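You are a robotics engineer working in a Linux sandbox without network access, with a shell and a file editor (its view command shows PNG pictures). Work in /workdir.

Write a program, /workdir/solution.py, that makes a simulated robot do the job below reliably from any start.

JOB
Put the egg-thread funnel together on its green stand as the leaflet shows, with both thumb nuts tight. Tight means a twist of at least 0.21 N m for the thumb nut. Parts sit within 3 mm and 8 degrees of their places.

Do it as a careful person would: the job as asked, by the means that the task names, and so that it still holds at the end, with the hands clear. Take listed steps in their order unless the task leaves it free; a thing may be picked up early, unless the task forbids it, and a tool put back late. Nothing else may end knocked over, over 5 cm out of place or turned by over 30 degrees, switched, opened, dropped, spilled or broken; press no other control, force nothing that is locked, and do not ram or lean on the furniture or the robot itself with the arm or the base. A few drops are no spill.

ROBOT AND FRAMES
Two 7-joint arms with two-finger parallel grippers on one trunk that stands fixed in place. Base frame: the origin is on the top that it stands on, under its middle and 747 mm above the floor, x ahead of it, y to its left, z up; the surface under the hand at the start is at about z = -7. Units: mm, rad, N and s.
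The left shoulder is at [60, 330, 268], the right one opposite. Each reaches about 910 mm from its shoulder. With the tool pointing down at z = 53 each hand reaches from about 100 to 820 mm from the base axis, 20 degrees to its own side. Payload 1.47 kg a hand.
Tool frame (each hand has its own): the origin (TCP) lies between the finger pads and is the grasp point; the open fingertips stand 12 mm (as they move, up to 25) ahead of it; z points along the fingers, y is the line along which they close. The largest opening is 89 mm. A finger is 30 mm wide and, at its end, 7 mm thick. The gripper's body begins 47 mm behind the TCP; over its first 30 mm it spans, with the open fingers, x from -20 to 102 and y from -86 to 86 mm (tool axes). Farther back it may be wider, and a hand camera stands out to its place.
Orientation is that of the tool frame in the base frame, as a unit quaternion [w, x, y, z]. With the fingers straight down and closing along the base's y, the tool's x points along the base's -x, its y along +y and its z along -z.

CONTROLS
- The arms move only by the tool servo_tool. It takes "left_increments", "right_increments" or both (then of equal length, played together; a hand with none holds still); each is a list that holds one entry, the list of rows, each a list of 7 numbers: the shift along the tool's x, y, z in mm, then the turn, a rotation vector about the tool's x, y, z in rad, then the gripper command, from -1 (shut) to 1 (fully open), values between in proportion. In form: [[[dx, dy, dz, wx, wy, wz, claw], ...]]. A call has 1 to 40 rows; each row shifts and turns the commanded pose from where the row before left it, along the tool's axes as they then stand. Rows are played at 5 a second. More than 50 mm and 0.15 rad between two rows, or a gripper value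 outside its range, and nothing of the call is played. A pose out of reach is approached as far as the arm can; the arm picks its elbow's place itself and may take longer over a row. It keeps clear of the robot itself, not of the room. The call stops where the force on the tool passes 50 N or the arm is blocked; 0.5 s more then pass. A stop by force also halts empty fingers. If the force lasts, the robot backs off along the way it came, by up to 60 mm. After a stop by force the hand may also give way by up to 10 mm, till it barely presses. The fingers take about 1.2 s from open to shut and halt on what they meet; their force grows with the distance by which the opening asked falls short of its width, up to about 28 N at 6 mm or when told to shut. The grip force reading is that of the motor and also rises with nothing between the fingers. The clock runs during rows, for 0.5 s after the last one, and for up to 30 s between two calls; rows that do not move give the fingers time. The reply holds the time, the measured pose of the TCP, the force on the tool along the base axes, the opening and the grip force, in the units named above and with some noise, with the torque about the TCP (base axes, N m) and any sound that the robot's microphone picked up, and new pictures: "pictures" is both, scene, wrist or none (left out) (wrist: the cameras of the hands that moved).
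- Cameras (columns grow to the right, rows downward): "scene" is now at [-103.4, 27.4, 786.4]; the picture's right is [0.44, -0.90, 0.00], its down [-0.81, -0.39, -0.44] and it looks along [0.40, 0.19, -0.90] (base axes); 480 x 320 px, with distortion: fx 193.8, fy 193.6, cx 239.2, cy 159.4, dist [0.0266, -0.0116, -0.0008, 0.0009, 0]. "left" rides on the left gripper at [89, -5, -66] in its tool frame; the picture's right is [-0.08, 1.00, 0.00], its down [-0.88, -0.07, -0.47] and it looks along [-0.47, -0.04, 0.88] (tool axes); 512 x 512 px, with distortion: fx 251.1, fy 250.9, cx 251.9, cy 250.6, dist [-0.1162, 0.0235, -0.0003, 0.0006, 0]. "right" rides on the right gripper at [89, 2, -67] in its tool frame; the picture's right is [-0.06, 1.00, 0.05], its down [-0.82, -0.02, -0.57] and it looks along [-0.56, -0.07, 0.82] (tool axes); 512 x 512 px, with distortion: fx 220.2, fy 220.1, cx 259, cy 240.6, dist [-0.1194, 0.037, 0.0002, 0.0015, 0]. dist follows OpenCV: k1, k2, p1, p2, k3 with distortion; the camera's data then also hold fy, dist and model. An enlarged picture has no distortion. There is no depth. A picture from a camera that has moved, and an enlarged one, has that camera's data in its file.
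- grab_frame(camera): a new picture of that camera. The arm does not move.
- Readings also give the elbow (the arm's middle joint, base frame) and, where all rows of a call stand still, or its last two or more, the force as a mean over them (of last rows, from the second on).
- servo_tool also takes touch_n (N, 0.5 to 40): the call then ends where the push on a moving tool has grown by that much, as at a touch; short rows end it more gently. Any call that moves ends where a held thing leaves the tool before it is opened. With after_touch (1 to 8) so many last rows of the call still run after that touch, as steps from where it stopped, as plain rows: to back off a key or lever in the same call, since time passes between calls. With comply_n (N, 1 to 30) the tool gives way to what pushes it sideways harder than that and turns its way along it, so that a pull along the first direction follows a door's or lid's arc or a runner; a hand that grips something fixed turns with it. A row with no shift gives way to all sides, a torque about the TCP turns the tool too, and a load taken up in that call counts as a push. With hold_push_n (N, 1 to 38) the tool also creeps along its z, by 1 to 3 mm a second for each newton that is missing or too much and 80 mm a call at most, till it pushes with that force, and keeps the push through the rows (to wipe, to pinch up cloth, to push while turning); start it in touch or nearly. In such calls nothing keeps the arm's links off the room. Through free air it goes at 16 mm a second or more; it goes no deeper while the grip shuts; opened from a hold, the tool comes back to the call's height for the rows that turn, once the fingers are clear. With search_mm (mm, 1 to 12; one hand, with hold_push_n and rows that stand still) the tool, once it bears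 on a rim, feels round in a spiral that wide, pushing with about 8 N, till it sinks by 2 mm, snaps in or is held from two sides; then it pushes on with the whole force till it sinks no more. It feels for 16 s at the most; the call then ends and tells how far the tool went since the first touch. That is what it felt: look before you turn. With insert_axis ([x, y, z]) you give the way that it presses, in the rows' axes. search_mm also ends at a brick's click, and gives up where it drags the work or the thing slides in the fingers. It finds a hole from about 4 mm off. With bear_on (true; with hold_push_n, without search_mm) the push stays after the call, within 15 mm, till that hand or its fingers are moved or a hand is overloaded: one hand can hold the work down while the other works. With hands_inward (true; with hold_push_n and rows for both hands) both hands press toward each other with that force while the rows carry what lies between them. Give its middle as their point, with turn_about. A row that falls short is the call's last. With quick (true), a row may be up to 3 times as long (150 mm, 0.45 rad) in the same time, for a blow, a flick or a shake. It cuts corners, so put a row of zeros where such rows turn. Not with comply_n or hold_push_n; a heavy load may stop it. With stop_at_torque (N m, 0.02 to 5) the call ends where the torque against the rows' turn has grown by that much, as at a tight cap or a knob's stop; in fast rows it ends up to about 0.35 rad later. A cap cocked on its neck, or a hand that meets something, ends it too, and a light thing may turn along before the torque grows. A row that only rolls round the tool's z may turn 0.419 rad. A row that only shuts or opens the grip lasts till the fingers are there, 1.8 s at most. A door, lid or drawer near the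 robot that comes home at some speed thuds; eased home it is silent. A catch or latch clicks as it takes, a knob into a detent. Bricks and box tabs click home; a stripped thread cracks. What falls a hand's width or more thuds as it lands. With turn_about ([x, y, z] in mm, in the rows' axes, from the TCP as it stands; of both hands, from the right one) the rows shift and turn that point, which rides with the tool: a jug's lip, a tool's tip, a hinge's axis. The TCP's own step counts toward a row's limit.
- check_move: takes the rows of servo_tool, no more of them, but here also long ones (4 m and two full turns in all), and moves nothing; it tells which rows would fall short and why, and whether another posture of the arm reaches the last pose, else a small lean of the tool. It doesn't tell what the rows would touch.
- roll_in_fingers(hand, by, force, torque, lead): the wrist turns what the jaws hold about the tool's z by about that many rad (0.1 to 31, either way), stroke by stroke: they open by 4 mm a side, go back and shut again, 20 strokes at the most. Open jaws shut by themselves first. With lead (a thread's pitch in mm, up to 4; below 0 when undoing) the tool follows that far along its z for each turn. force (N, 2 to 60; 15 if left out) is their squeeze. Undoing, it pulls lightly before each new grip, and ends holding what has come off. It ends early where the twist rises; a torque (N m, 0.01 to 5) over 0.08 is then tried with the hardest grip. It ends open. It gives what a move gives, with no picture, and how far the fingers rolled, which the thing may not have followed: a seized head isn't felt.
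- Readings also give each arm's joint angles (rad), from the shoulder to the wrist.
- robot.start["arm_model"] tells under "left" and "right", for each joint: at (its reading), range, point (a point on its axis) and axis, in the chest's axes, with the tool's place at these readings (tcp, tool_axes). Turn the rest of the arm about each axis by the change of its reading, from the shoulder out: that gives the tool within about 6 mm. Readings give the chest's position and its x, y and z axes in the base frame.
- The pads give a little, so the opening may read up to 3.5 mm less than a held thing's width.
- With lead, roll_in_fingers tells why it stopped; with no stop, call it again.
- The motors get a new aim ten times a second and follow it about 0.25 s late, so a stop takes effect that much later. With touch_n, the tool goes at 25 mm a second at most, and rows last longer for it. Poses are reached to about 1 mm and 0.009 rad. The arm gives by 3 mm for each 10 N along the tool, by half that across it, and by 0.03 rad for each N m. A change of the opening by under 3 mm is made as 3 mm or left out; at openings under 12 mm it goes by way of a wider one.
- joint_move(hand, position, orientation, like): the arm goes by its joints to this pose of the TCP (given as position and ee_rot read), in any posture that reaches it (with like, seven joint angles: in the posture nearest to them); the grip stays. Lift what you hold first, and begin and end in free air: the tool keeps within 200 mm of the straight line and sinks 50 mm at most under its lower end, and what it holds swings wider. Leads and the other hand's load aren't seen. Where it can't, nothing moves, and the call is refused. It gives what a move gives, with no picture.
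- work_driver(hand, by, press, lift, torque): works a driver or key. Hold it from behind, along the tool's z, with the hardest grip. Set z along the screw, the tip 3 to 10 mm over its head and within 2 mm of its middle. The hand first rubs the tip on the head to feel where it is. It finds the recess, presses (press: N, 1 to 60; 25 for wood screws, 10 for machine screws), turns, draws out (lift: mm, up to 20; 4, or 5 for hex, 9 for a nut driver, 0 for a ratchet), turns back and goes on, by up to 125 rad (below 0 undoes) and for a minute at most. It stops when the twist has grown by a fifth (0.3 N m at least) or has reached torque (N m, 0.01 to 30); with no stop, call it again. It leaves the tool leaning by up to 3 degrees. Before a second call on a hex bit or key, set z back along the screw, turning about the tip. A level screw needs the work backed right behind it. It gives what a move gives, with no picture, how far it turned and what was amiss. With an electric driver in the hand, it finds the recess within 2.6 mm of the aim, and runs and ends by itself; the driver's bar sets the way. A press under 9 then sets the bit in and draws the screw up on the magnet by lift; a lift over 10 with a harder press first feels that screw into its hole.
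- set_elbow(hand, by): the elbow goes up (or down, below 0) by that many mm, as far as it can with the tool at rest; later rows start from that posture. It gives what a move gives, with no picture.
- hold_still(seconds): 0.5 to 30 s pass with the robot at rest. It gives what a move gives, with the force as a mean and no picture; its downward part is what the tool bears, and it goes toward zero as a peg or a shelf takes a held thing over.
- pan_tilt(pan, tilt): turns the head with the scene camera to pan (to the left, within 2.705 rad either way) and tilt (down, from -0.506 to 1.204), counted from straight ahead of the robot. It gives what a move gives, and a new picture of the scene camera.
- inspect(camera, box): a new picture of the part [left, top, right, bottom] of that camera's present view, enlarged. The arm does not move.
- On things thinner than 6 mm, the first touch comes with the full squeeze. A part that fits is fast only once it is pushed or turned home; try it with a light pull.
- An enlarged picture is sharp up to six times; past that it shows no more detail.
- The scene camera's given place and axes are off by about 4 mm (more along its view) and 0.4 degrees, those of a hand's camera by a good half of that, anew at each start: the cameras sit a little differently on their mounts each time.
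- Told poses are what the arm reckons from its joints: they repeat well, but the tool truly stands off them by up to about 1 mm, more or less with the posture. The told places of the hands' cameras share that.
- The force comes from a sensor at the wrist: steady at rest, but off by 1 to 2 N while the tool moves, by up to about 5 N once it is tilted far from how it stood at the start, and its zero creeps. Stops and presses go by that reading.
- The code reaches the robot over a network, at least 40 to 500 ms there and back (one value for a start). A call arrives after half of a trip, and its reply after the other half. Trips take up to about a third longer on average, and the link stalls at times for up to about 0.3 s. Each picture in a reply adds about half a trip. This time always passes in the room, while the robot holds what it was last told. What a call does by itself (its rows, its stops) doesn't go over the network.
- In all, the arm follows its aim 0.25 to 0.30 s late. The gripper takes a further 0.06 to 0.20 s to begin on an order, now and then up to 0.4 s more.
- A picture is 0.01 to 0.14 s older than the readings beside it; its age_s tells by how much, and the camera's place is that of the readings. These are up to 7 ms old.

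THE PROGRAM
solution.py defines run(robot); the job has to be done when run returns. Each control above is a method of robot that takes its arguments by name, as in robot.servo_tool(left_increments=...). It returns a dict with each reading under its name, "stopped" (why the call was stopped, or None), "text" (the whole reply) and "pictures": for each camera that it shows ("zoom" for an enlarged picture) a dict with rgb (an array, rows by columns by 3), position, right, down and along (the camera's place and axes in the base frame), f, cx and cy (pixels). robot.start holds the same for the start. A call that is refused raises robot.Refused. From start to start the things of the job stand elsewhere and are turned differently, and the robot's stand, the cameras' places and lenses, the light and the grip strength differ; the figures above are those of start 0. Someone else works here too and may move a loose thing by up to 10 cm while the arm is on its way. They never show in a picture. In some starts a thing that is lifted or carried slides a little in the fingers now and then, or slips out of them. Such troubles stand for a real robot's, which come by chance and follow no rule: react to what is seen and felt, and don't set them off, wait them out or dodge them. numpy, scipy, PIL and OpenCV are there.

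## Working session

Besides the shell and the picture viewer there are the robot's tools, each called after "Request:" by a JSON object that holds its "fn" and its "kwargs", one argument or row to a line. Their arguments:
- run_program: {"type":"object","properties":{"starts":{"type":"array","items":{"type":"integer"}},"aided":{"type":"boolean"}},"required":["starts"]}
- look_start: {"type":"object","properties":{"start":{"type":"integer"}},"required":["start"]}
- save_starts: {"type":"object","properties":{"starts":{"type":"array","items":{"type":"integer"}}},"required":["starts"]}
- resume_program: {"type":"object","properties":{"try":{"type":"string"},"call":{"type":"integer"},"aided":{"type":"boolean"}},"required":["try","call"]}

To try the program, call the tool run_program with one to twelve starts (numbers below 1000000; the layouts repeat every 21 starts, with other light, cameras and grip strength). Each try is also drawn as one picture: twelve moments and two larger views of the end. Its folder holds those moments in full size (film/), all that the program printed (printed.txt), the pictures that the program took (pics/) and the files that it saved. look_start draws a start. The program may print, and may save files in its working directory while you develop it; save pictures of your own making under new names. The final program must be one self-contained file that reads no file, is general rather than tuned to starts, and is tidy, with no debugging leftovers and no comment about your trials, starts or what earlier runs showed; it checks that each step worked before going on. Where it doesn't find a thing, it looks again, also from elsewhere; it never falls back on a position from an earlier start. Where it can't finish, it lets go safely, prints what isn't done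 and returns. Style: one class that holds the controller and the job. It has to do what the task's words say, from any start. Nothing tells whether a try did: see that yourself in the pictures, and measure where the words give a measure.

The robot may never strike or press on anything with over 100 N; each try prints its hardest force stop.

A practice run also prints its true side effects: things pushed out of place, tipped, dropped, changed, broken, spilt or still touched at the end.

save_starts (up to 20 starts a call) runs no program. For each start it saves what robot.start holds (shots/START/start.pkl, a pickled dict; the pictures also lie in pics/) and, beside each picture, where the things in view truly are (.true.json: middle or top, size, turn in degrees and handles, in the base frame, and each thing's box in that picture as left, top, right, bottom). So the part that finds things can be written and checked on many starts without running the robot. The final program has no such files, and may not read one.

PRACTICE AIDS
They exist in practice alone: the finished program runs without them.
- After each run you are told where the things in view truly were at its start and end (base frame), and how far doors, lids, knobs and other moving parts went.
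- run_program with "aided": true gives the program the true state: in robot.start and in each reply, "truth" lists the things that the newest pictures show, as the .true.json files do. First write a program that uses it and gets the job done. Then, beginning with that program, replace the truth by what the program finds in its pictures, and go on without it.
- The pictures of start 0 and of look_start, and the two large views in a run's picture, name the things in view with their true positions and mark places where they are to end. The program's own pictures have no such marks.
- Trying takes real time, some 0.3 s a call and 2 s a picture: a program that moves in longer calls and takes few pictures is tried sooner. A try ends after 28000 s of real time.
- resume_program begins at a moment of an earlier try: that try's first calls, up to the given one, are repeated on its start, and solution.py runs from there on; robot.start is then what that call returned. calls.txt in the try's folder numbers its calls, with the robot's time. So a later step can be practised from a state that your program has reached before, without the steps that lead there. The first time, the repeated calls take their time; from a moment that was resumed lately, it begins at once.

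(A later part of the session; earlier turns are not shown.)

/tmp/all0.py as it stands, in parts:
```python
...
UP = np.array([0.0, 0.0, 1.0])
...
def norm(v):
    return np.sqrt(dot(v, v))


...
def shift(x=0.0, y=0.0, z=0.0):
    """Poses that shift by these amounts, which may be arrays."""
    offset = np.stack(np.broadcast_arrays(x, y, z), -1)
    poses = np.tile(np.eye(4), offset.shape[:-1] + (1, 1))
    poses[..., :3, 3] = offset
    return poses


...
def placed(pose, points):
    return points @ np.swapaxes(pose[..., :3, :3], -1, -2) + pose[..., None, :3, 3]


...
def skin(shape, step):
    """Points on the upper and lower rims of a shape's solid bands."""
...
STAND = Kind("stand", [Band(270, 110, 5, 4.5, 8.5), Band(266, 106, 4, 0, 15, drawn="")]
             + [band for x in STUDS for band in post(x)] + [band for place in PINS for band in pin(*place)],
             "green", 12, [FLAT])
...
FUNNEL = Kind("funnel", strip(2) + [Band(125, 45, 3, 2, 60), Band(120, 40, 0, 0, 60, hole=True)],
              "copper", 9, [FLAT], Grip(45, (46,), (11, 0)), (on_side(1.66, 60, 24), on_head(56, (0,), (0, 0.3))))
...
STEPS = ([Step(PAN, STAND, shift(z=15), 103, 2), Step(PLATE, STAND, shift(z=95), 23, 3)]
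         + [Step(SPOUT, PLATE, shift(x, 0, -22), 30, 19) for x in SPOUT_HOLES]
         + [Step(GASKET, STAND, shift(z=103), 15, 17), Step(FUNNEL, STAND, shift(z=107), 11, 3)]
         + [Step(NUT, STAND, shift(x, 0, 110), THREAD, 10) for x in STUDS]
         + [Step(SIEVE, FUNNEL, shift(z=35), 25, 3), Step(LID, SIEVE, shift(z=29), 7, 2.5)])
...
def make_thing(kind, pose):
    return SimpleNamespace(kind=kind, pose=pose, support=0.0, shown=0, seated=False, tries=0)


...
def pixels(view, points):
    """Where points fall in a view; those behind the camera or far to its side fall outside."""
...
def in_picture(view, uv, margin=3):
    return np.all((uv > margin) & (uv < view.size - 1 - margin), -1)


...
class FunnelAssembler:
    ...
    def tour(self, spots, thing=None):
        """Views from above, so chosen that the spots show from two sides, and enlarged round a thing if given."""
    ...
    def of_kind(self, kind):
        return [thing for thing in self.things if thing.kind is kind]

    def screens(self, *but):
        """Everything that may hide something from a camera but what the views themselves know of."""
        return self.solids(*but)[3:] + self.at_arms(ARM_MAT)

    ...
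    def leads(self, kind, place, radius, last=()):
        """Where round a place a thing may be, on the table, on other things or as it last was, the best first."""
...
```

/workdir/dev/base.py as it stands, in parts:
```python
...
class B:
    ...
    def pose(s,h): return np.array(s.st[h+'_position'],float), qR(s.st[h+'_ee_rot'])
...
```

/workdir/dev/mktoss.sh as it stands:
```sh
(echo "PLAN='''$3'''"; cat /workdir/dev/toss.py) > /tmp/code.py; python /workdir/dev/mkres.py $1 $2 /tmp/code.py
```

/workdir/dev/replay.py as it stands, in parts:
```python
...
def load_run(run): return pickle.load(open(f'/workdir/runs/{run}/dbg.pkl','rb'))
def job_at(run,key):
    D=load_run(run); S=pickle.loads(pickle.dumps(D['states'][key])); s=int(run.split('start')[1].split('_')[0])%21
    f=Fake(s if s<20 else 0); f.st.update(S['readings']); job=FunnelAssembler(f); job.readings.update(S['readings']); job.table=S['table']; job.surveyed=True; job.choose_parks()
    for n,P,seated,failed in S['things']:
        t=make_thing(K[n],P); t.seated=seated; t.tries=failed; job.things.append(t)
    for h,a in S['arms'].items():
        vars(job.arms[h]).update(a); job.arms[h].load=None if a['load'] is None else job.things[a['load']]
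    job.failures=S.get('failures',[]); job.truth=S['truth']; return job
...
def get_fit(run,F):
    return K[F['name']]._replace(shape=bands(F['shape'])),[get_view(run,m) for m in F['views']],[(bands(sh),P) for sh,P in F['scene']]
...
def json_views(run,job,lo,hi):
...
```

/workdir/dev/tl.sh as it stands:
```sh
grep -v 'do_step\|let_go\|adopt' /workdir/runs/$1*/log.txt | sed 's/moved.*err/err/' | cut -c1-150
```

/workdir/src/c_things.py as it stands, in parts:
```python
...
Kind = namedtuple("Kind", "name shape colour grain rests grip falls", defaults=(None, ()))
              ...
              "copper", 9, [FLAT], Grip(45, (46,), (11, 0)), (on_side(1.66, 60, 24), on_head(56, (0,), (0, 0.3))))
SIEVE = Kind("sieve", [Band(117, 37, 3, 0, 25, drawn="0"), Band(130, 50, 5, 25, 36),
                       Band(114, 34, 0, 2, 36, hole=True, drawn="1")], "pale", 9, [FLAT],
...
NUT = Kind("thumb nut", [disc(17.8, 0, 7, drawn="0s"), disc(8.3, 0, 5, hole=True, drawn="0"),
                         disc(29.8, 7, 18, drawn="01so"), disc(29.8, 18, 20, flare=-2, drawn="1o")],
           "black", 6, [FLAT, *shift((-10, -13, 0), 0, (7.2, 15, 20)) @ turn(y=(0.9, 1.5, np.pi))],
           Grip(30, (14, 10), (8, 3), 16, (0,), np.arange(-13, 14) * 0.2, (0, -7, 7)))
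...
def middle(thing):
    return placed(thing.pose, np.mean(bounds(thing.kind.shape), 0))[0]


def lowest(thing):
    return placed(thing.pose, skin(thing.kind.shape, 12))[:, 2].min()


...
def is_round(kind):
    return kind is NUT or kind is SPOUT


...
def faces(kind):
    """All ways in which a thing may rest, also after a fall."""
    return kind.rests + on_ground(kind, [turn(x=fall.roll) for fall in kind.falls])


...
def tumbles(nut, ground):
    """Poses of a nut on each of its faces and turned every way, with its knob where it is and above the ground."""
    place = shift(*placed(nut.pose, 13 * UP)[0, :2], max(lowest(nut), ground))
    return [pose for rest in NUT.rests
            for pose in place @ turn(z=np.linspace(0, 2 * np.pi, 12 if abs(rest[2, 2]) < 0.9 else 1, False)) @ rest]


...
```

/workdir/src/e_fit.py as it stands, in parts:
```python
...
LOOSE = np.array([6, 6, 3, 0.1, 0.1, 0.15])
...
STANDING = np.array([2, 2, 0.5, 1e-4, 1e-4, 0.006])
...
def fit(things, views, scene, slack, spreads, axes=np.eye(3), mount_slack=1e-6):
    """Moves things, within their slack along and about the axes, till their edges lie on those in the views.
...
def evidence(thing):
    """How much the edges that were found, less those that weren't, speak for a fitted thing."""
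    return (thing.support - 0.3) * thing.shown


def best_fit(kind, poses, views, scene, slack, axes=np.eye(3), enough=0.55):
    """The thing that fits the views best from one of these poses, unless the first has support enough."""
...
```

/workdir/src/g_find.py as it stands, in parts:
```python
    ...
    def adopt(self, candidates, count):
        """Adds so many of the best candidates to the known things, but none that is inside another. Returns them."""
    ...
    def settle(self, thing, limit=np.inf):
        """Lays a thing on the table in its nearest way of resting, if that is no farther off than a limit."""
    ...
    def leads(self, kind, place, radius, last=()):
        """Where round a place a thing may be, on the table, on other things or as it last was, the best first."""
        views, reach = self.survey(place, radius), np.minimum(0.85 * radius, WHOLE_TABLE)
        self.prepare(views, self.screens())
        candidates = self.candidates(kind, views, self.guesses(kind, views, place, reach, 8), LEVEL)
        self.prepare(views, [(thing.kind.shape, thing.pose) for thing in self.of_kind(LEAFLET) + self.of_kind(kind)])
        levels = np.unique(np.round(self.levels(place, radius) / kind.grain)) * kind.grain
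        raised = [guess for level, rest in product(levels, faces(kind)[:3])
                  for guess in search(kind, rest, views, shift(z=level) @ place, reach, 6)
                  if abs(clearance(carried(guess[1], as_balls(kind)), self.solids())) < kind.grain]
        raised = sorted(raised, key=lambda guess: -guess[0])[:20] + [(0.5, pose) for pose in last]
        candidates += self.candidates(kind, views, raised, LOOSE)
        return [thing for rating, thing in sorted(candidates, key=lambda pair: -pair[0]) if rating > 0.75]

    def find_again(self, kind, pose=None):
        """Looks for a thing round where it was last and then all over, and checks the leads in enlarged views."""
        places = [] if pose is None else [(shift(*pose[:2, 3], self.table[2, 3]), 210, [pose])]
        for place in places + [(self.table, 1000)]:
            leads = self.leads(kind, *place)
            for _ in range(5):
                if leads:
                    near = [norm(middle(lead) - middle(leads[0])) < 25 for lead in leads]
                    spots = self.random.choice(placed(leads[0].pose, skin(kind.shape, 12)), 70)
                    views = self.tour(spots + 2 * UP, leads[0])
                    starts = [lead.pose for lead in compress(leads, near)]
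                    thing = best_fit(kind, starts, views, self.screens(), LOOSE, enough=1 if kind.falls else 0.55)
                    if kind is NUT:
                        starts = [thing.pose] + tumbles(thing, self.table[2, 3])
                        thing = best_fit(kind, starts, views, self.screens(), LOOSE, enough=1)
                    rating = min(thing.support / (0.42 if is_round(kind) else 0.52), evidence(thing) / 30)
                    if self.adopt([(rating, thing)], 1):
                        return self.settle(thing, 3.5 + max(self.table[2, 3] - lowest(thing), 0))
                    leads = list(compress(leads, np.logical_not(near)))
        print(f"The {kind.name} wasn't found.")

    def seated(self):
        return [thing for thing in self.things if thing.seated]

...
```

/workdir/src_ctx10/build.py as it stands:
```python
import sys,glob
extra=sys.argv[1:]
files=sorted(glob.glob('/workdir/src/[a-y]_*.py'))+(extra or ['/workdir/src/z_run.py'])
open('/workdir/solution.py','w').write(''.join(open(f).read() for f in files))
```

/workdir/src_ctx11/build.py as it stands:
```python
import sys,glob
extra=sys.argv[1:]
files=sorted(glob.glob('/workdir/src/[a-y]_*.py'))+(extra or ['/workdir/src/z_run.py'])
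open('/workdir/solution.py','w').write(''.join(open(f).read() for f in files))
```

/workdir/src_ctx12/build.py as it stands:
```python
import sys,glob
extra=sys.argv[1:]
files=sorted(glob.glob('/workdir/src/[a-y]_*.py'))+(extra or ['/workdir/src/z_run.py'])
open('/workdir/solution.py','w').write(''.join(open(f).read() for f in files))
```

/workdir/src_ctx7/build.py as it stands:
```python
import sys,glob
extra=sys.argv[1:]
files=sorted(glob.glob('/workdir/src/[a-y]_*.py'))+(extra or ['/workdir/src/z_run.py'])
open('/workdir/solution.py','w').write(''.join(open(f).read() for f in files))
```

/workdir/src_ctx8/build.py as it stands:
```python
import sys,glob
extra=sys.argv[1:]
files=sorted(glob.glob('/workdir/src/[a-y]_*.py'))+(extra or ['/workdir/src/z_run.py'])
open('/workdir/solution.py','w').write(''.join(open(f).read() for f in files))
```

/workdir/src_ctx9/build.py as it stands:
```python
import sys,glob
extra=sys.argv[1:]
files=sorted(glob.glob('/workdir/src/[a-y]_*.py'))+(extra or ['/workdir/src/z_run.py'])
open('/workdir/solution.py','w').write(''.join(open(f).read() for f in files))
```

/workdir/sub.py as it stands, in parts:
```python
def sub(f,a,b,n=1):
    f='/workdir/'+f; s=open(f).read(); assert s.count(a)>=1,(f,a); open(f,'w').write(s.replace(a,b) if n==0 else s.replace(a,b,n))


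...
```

```bash
cd /workdir && cat > dev/t32.py <<'E'
exec(open('/workdir/dev/replay.py').read())
job=job_at('072_start382',(364,'do_step')); job.things=[t for t in job.things if t.kind is not FUNNEL]
seat=job.of_kind(STAND)[0].pose@STEPS[8].seat
V=[v for v in json_views('071_start382',job,405,1265) if in_picture(v,pixels(v,seat[:3,3][None]),100).all()]
MOUTH=FUNNEL._replace(shape=[b._replace(drawn='1'*(b.z1>2)) for b in FUNNEL.shape])
def again(t,vs,sc):
    u=make_thing(MOUTH,t.pose); fit([u],vs,sc,STANDING,[0.8,0.45]); return round(float(u.support),2),int(u.shown)
R=[]
for a,b in zip(V,V[1:]):
    if b.n-a.n>8: continue
    t=best_fit(FUNNEL,[seat],[a,b],job.screens(),LOOSE); R.append((round(float(t.support),2),*again(t,[a,b],job.screens())))
print(sorted(R,key=lambda r:-r[1])[:12])
for run in ('072_start381','072_start382','072_start386','069_start370','069_start373','065_start367','074_start386','077_start386'):
    for F in load_run(run)['fits']:
        if F['who'] in('check_seat','find_again') and F['name']=='funnel':
            k,vs,sc=get_fit(run,F); t=best_fit(k,[F['after']],vs,sc,LOOSE); print(run,F['who'],round(t.support,2),again(t,vs,sc))
P=shift(400.4,368.7,30)
V0=json_views('071_start382',job,399,404); job.survey=lambda *a:V0
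P=job.leads(FUNNEL,shift(420,360,job.table[2,3]),210)[1].pose
V=[v for v in json_views('071_start382',job,405,1265) if in_picture(v,pixels(v,P[:3,3][None]),100).all()]; R=[]
for a,b in zip(V,V[1:]):
    if b.n-a.n>8: continue
    t=best_fit(FUNNEL,[P],[a,b],job.screens(),LOOSE); R.append((round(float(t.support),2),*again(t,[a,b],job.screens())))
print(R[:20])
E
export OMP_NUM_THREADS=1 OPENBLAS_NUM_THREADS=1; python dev/t32.py
```

```text
[(0.63, 0.5, 155), (0.61, 0.49, 161), (0.48, 0.47, 98), (0.57, 0.46, 141), (0.6, 0.44, 161), (0.6, 0.42, 347), (0.6, 0.4, 184), (0.55, 0.39, 233), (0.52, 0.39, 152), (0.56, 0.39, 161), (0.62, 0.39, 184), (0.61, 0.38, 92)]
072_start381 find_again 0.85 (0.82, 356)
072_start381 check_seat 0.73 (0.82, 196)
072_start382 check_seat 0.72 (0.77, 196)
072_start386 check_seat 0.69 (0.78, 196)
069_start370 check_seat 0.61 (0.69, 196)
069_start373 check_seat 0.71 (0.77, 196)
065_start367 check_seat 0.71 (0.78, 196)
074_start386 find_again 0.83 (0.72, 354)
077_start386 find_again 0.67 (0.82, 92)
[(0.35, 0.06, 75), (0.72, 0.76, 212), (0.71, 0.76, 279), (0.68, 0.69, 310), (0.64, 0.71, 176), (0.64, 0.76, 110), (0.68, 0.8, 115), (0.71, 0.81, 193), (0.72, 0.74, 231), (0.76, 0.69, 78), (0.69, 0.78, 114), (0.52, 0.5, 159), (0.73, 0.76, 310), (0.69, 0.79, 234), (0.64, 0.75, 167), (0.65, 0.76, 240), (0.66, 0.76, 33), (0.72, 0.75, 290), (0.68, 0.7, 171), (0.67, 0.76, 166)]
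```

```bash
cd /workdir && python - <<'E'
from sub import sub
G='src/g_find.py'
s=open(G).read(); a=s.index('    def find_again('); b=s.index('    def seated(')
s=s[:a]+'''    def examine(self, leads):
        """A rating and the thing that enlarged views show where these leads are. The rating is over 1 if it is there."""
        kind, scene = leads[0].kind, self.screens()
        views = self.tour(self.random.choice(placed(leads[0].pose, skin(kind.shape, 12)), 70) + 2 * UP, leads[0])
        thing = best_fit(kind, [lead.pose for lead in leads], views, scene, LOOSE, enough=1 if kind.falls else 0.55)
        if kind is NUT:
            thing = best_fit(kind, [thing.pose] + tumbles(thing, self.table[2, 3]), views, scene, LOOSE, enough=1)
        ratings = [thing.support / (0.42 if is_round(kind) else 0.52), evidence(thing) / 30]
        if kind is FUNNEL and thing.pose[2, 2] > 0.5:
            mouth = make_thing(MOUTH, thing.pose)
            fit([mouth], views, scene, STANDING, (0.8, 0.45))
            ratings.append(mouth.support / 0.58)
        return min(ratings), thing

    def find_again(self, kind, pose=None):
        """Looks for a thing round where it was last and then all over, and examines the best leads."""
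        places = [] if pose is None else [(shift(*pose[:2, 3], self.table[2, 3]), 210, [pose])]
        for place in places + [(self.table, 1000)]:
            leads = self.leads(kind, *place)
            for _ in range(5):
                if leads:
                    near = [norm(middle(lead) - middle(leads[0])) < 25 for lead in leads]
                    for thing in self.adopt([self.examine(list(compress(leads, near)))], 1):
                        return self.settle(thing, 3.5 + max(self.table[2, 3] - lowest(thing), 0))
                    leads = list(compress(leads, np.logical_not(near)))
        print(f"The {kind.name} wasn't found.")

'''+s[b:]
open(G,'w').write(s)
sub(G,'product(levels, faces(kind)[:3])','product(levels, faces(kind)[:2 if kind.falls else 3])')
sub('src/c_things.py','''SIEVE = Kind(''','''# The funnel's foot looks like the gasket; its mouth tells them apart
MOUTH = FUNNEL._replace(shape=[band._replace(drawn="1" if band.z1 == 60 else "") for band in FUNNEL.shape])
SIEVE = Kind(''')
E
sh dev/mktoss.sh 072_start386 82 '[(SIEVE,12,40),(FUNNEL,12,10),(PAN,10,3),(FUNNEL,10,60)]'
```

```text
(82, 'do_step')
```

Request:
{"fn": "resume_program", "kwargs": {
  "try": "072_start386",
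  "call": 82,
  "aided": true
}}

```text
start 386: the program ran to its end; ended at 888 s after 364 calls; force stops 0; side effects: none; picture: runs/078_start386/film.png
truly, at the start (base frame, mm): drip pan middle [300.0, -143.0, 5.0], turned -100.0 degrees; spout plate middle [209.0, 476.0, 14.0], turned -138.0 degrees; gasket middle [277.0, 413.0, 12.0], turned -140.0 degrees; copper funnel middle [481.0, 422.0, 22.0], turned -103.0 degrees; brass spout middle [473.0, 155.0, -3.0], turned 46.0 degrees; brass spout middle [402.0, -227.0, -3.0], turned -170.0 degrees; brass spout middle [57.0, -227.0, -3.0], turned -108.0 degrees; brass spout middle [135.0, -50.0, -3.0], turned 80.0 degrees; brass spout middle [494.0, -5.0, -3.0], turned -135.0 degrees; yolk sieve middle [397.0, -67.0, 10.0], turned -81.0 degrees; funnel lid middle [423.0, -368.0, 8.0], turned 1.0 degrees; thumb nut middle [517.0, -222.0, 2.0], turned 31.0 degrees; thumb nut middle [463.0, -166.0, 2.0], turned 153.0 degrees; funnel stand middle [292.0, 104.0, 51.0], turned -100.0 degrees; leaflet middle [655.0, 51.0, 124.0], turned -103.0 degrees; spout rack middle [211.0, -151.0, 18.0], turned -100.0 degrees
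truly, at the end (base frame, mm): drip pan middle [359.0, -133.0, 5.0], turned 37.0 degrees; spout plate middle [209.0, 476.0, 14.0], turned -138.0 degrees; gasket middle [277.0, 413.0, 12.0], turned -140.0 degrees; copper funnel middle [430.0, 343.0, 22.0], turned -8.0 degrees; brass spout middle [473.0, 155.0, -3.0], turned 46.0 degrees; brass spout middle [402.0, -227.0, -3.0], turned -170.0 degrees; brass spout middle [57.0, -227.0, -3.0], turned -108.0 degrees; brass spout middle [134.0, -50.0, -3.0], turned 81.0 degrees; brass spout middle [494.0, -5.0, -3.0], turned -135.0 degrees; yolk sieve middle [394.0, -502.0, 10.0], turned -143.0 degrees; funnel lid middle [423.0, -368.0, 8.0], turned 1.0 degrees; thumb nut middle [517.0, -222.0, 2.0], turned 31.0 degrees; thumb nut middle [463.0, -166.0, 2.0], turned 153.0 degrees; plate rest middle [245.0, 443.0, 1.0], turned -129.0 degrees; funnel stand middle [292.0, 104.0, 51.0], turned -100.0 degrees; leaflet middle [655.0, 51.0, 124.0], turned -103.0 degrees
Trying again: the sieve was tipped back toward its foot.
sieve True
Trying again: the funnel was tipped back toward its foot.
funnel True
Trying again: the drip pan was tipped back toward its foot.
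Trying again: the drip pan was tipped back toward its foot.
drip pan True
Trying again: the funnel was tipped back toward its foot.
funnel True
calls 446 clock 887.5
```

```bash
cd /workdir && sh dev/tl.sh 078 | grep -v 'fit sight .*tilt 0.0/0'
```

```text
82 === toss sieve 12 40
82 pick sieve [397.5 -66.8  10.3] right p-0 c0.6 w66 t 164
93   fit sight_load sieve sup 0.81 err [ 0.2 -0.1  1.2] tilt 0.1/0
97 find_again sieve t 193
115   fit examine sieve sup 0.74 err [-0.5 -4.1 -2.2] tilt 75.9/75
115 pick sieve [ 142.5 -138.1   14.8] right p8 c1.7 w52 t 225
119   fit sight sieve sup 0.60 err [ 0.3 -0.3  0.5] tilt 74.6/75
121   fit sight sieve sup 0.77 err [0.2 0.7 0.1] tilt 74.3/75
126   fit sight_load sieve sup 0.75 err [0.4 0.2 0.1] tilt 74.1/75
126 lay_down right t 248
131   ERROR the sieve was tipped back toward its foot
132 find_again sieve t 261
140   fit examine sieve sup 0.74 err [ 0.1 -0.3  1.6] tilt 0.3/0
140 pick sieve [ 398.  -505.3   10.3] right p34 c7.5 w66 t 272
151   fit sight_load sieve sup 0.78 err [ 0.8 -0.4  0.4] tilt 0.3/0
151 === result True
151 lay_down right t 293
156 === toss funnel 12 10
156 pick funnel [480.8 422.1  22.3] left p-0 c0.4 w61 t 304
169   fit sight_load funnel sup 0.72 err [0.2 0.  1.5] tilt 0.2/0
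176 find_again funnel t 343
193   fit examine funnel sup 0.79 err [-1.  -0.8 -1.2] tilt 96.3/96
193 pick funnel [ 119.9 -147.8   17.7] left p8 c2.4 w76 t 376
199   fit sight funnel sup 0.65 err [-0.9  0.9  0.4] tilt 94.3/96
201   fit sight funnel sup 0.67 err [-1.   0.7  0.6] tilt 94.5/96
206   fit sight_load funnel sup 0.57 err [-1.2  0.6  0.1] tilt 95.1/95
206 lay_down left t 403
212   ERROR the funnel was tipped back toward its foot
213 find_again funnel t 419
224   fit examine funnel sup 0.82 err [ 0.5 -0.2  0.7] tilt 0.0/0
224   fit examine funnel sup 0.76 err [ 0.5 -0.   0.8] tilt 0.0/0
224 pick funnel [442.5 340.8  22.3] left p-0 c1.5 w61 t 439
237   fit sight_load funnel sup 0.72 err [0.1 0.2 1. ] tilt 0.2/0
237 === result True
237 lay_down left t 463
243 === toss drip pan 10 3
243 pick drip pan [ 301.  -143.2    5.1] right p0 c0.7 w70 t 475
256   fit sight_load drip pan sup 0.84 err [ 0.8 -0.2  1.2] tilt 0.0/0
261 find_again drip pan t 512
277   fit examine drip pan sup 0.81 err [ 1.2 -0.1  2.7] tilt 90.1/90
277 pick drip pan [ 269.2 -165.1   19.3] right p8 c0.9 w42 t 543
283   fit sight drip pan sup 0.93 err [0.7 0.  0.7] tilt 89.9/90
285   fit sight drip pan sup 0.92 err [0.8 0.3 0.9] tilt 90.0/90
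290   fit sight_load drip pan sup 0.87 err [ 0.6 -0.3  1.5] tilt 89.9/90
290 lay_down right t 569
295   ERROR the drip pan was tipped back toward its foot
296 find_again drip pan t 581
312   fit examine drip pan sup 0.89 moved [-0.6 -0.6  1.1] [ 0.   0.2 -0. ] 
312 pick drip pan [ 360.4 -135.     5.3] right p63 c3.9 w70 t 613
316   fit sight drip pan sup 0.95 moved [0.9 1.  0.3] [ 0.2 -0.1 -0. ] 
318   fit sight drip pan sup 0.95 moved [-0.3  0.   0. ] [0.  0.1 0. ] 
323   fit sight_load drip pan sup 0.88 err [1.8 0.8 1.5] tilt 179.3/180
323 lay_down right t 634
329   ERROR the drip pan was tipped back toward its foot
330 find_again drip pan t 649
347   fit examine drip pan sup 0.90 err [ 0.3 -0.9  1.3] tilt 0.4/0
347 pick drip pan [ 371.4 -123.9    5.3] left p8 c3.6 w70 t 682
360   fit sight_load drip pan sup 0.84 err [-0.2  0.6  1.4] tilt 0.1/0
360 === result True
360 lay_down left t 710
365 === toss funnel 10 60
365 pick funnel [429.8 342.2  22.3] left p0 c1.1 w61 t 720
376   fit sight_load funnel sup 0.70 err [-0.4 -0.   1.7] tilt 0.1/0
382 find_again funnel t 752
400   fit examine funnel sup 0.73 err [ 0.4 -1.2  1. ] tilt 95.9/96
400 pick funnel [ 121.4 -134.1   17.7] left p-0 c1.2 w76 t 793
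408   fit sight funnel sup 0.65 err [ 1.4 -1.   1.6] tilt 99.9/96
410   fit sight funnel sup 0.63 err [-0.  -0.3  0.9] tilt 94.5/96
415   fit sight_load funnel sup 0.51 err [-0.7 -0.2 -0.4] tilt 94.9/95
415 lay_down left t 825
422   ERROR the funnel was tipped back toward its foot
423 find_again funnel t 842
431   fit examine funnel sup 0.79 err [-0.6 -0.2  0.3] tilt 0.2/0
431   fit examine funnel sup 0.70 err [-0.6 -0.2  0.3] tilt 0.2/0
431 pick funnel [436.3 333.9  22.3] left p0 c2.6 w61 t 859
441   fit sight_load funnel sup 0.74 err [-0.3  0.   1.4] tilt 0.2/0
441 === result True
441 lay_down left t 877
```

```bash
cd /workdir && python src/build.py && wc -l solution.py && awk 'length>120{print FILENAME": "FNR": "length}' src/[a-z]_*.py && grep -c '^class ' solution.py && python -m pyflakes solution.py 2>&1 | head
```

```text
1881 solution.py
src/g_find.py: 159: 121
1
python3.13: No module named pyflakes
```

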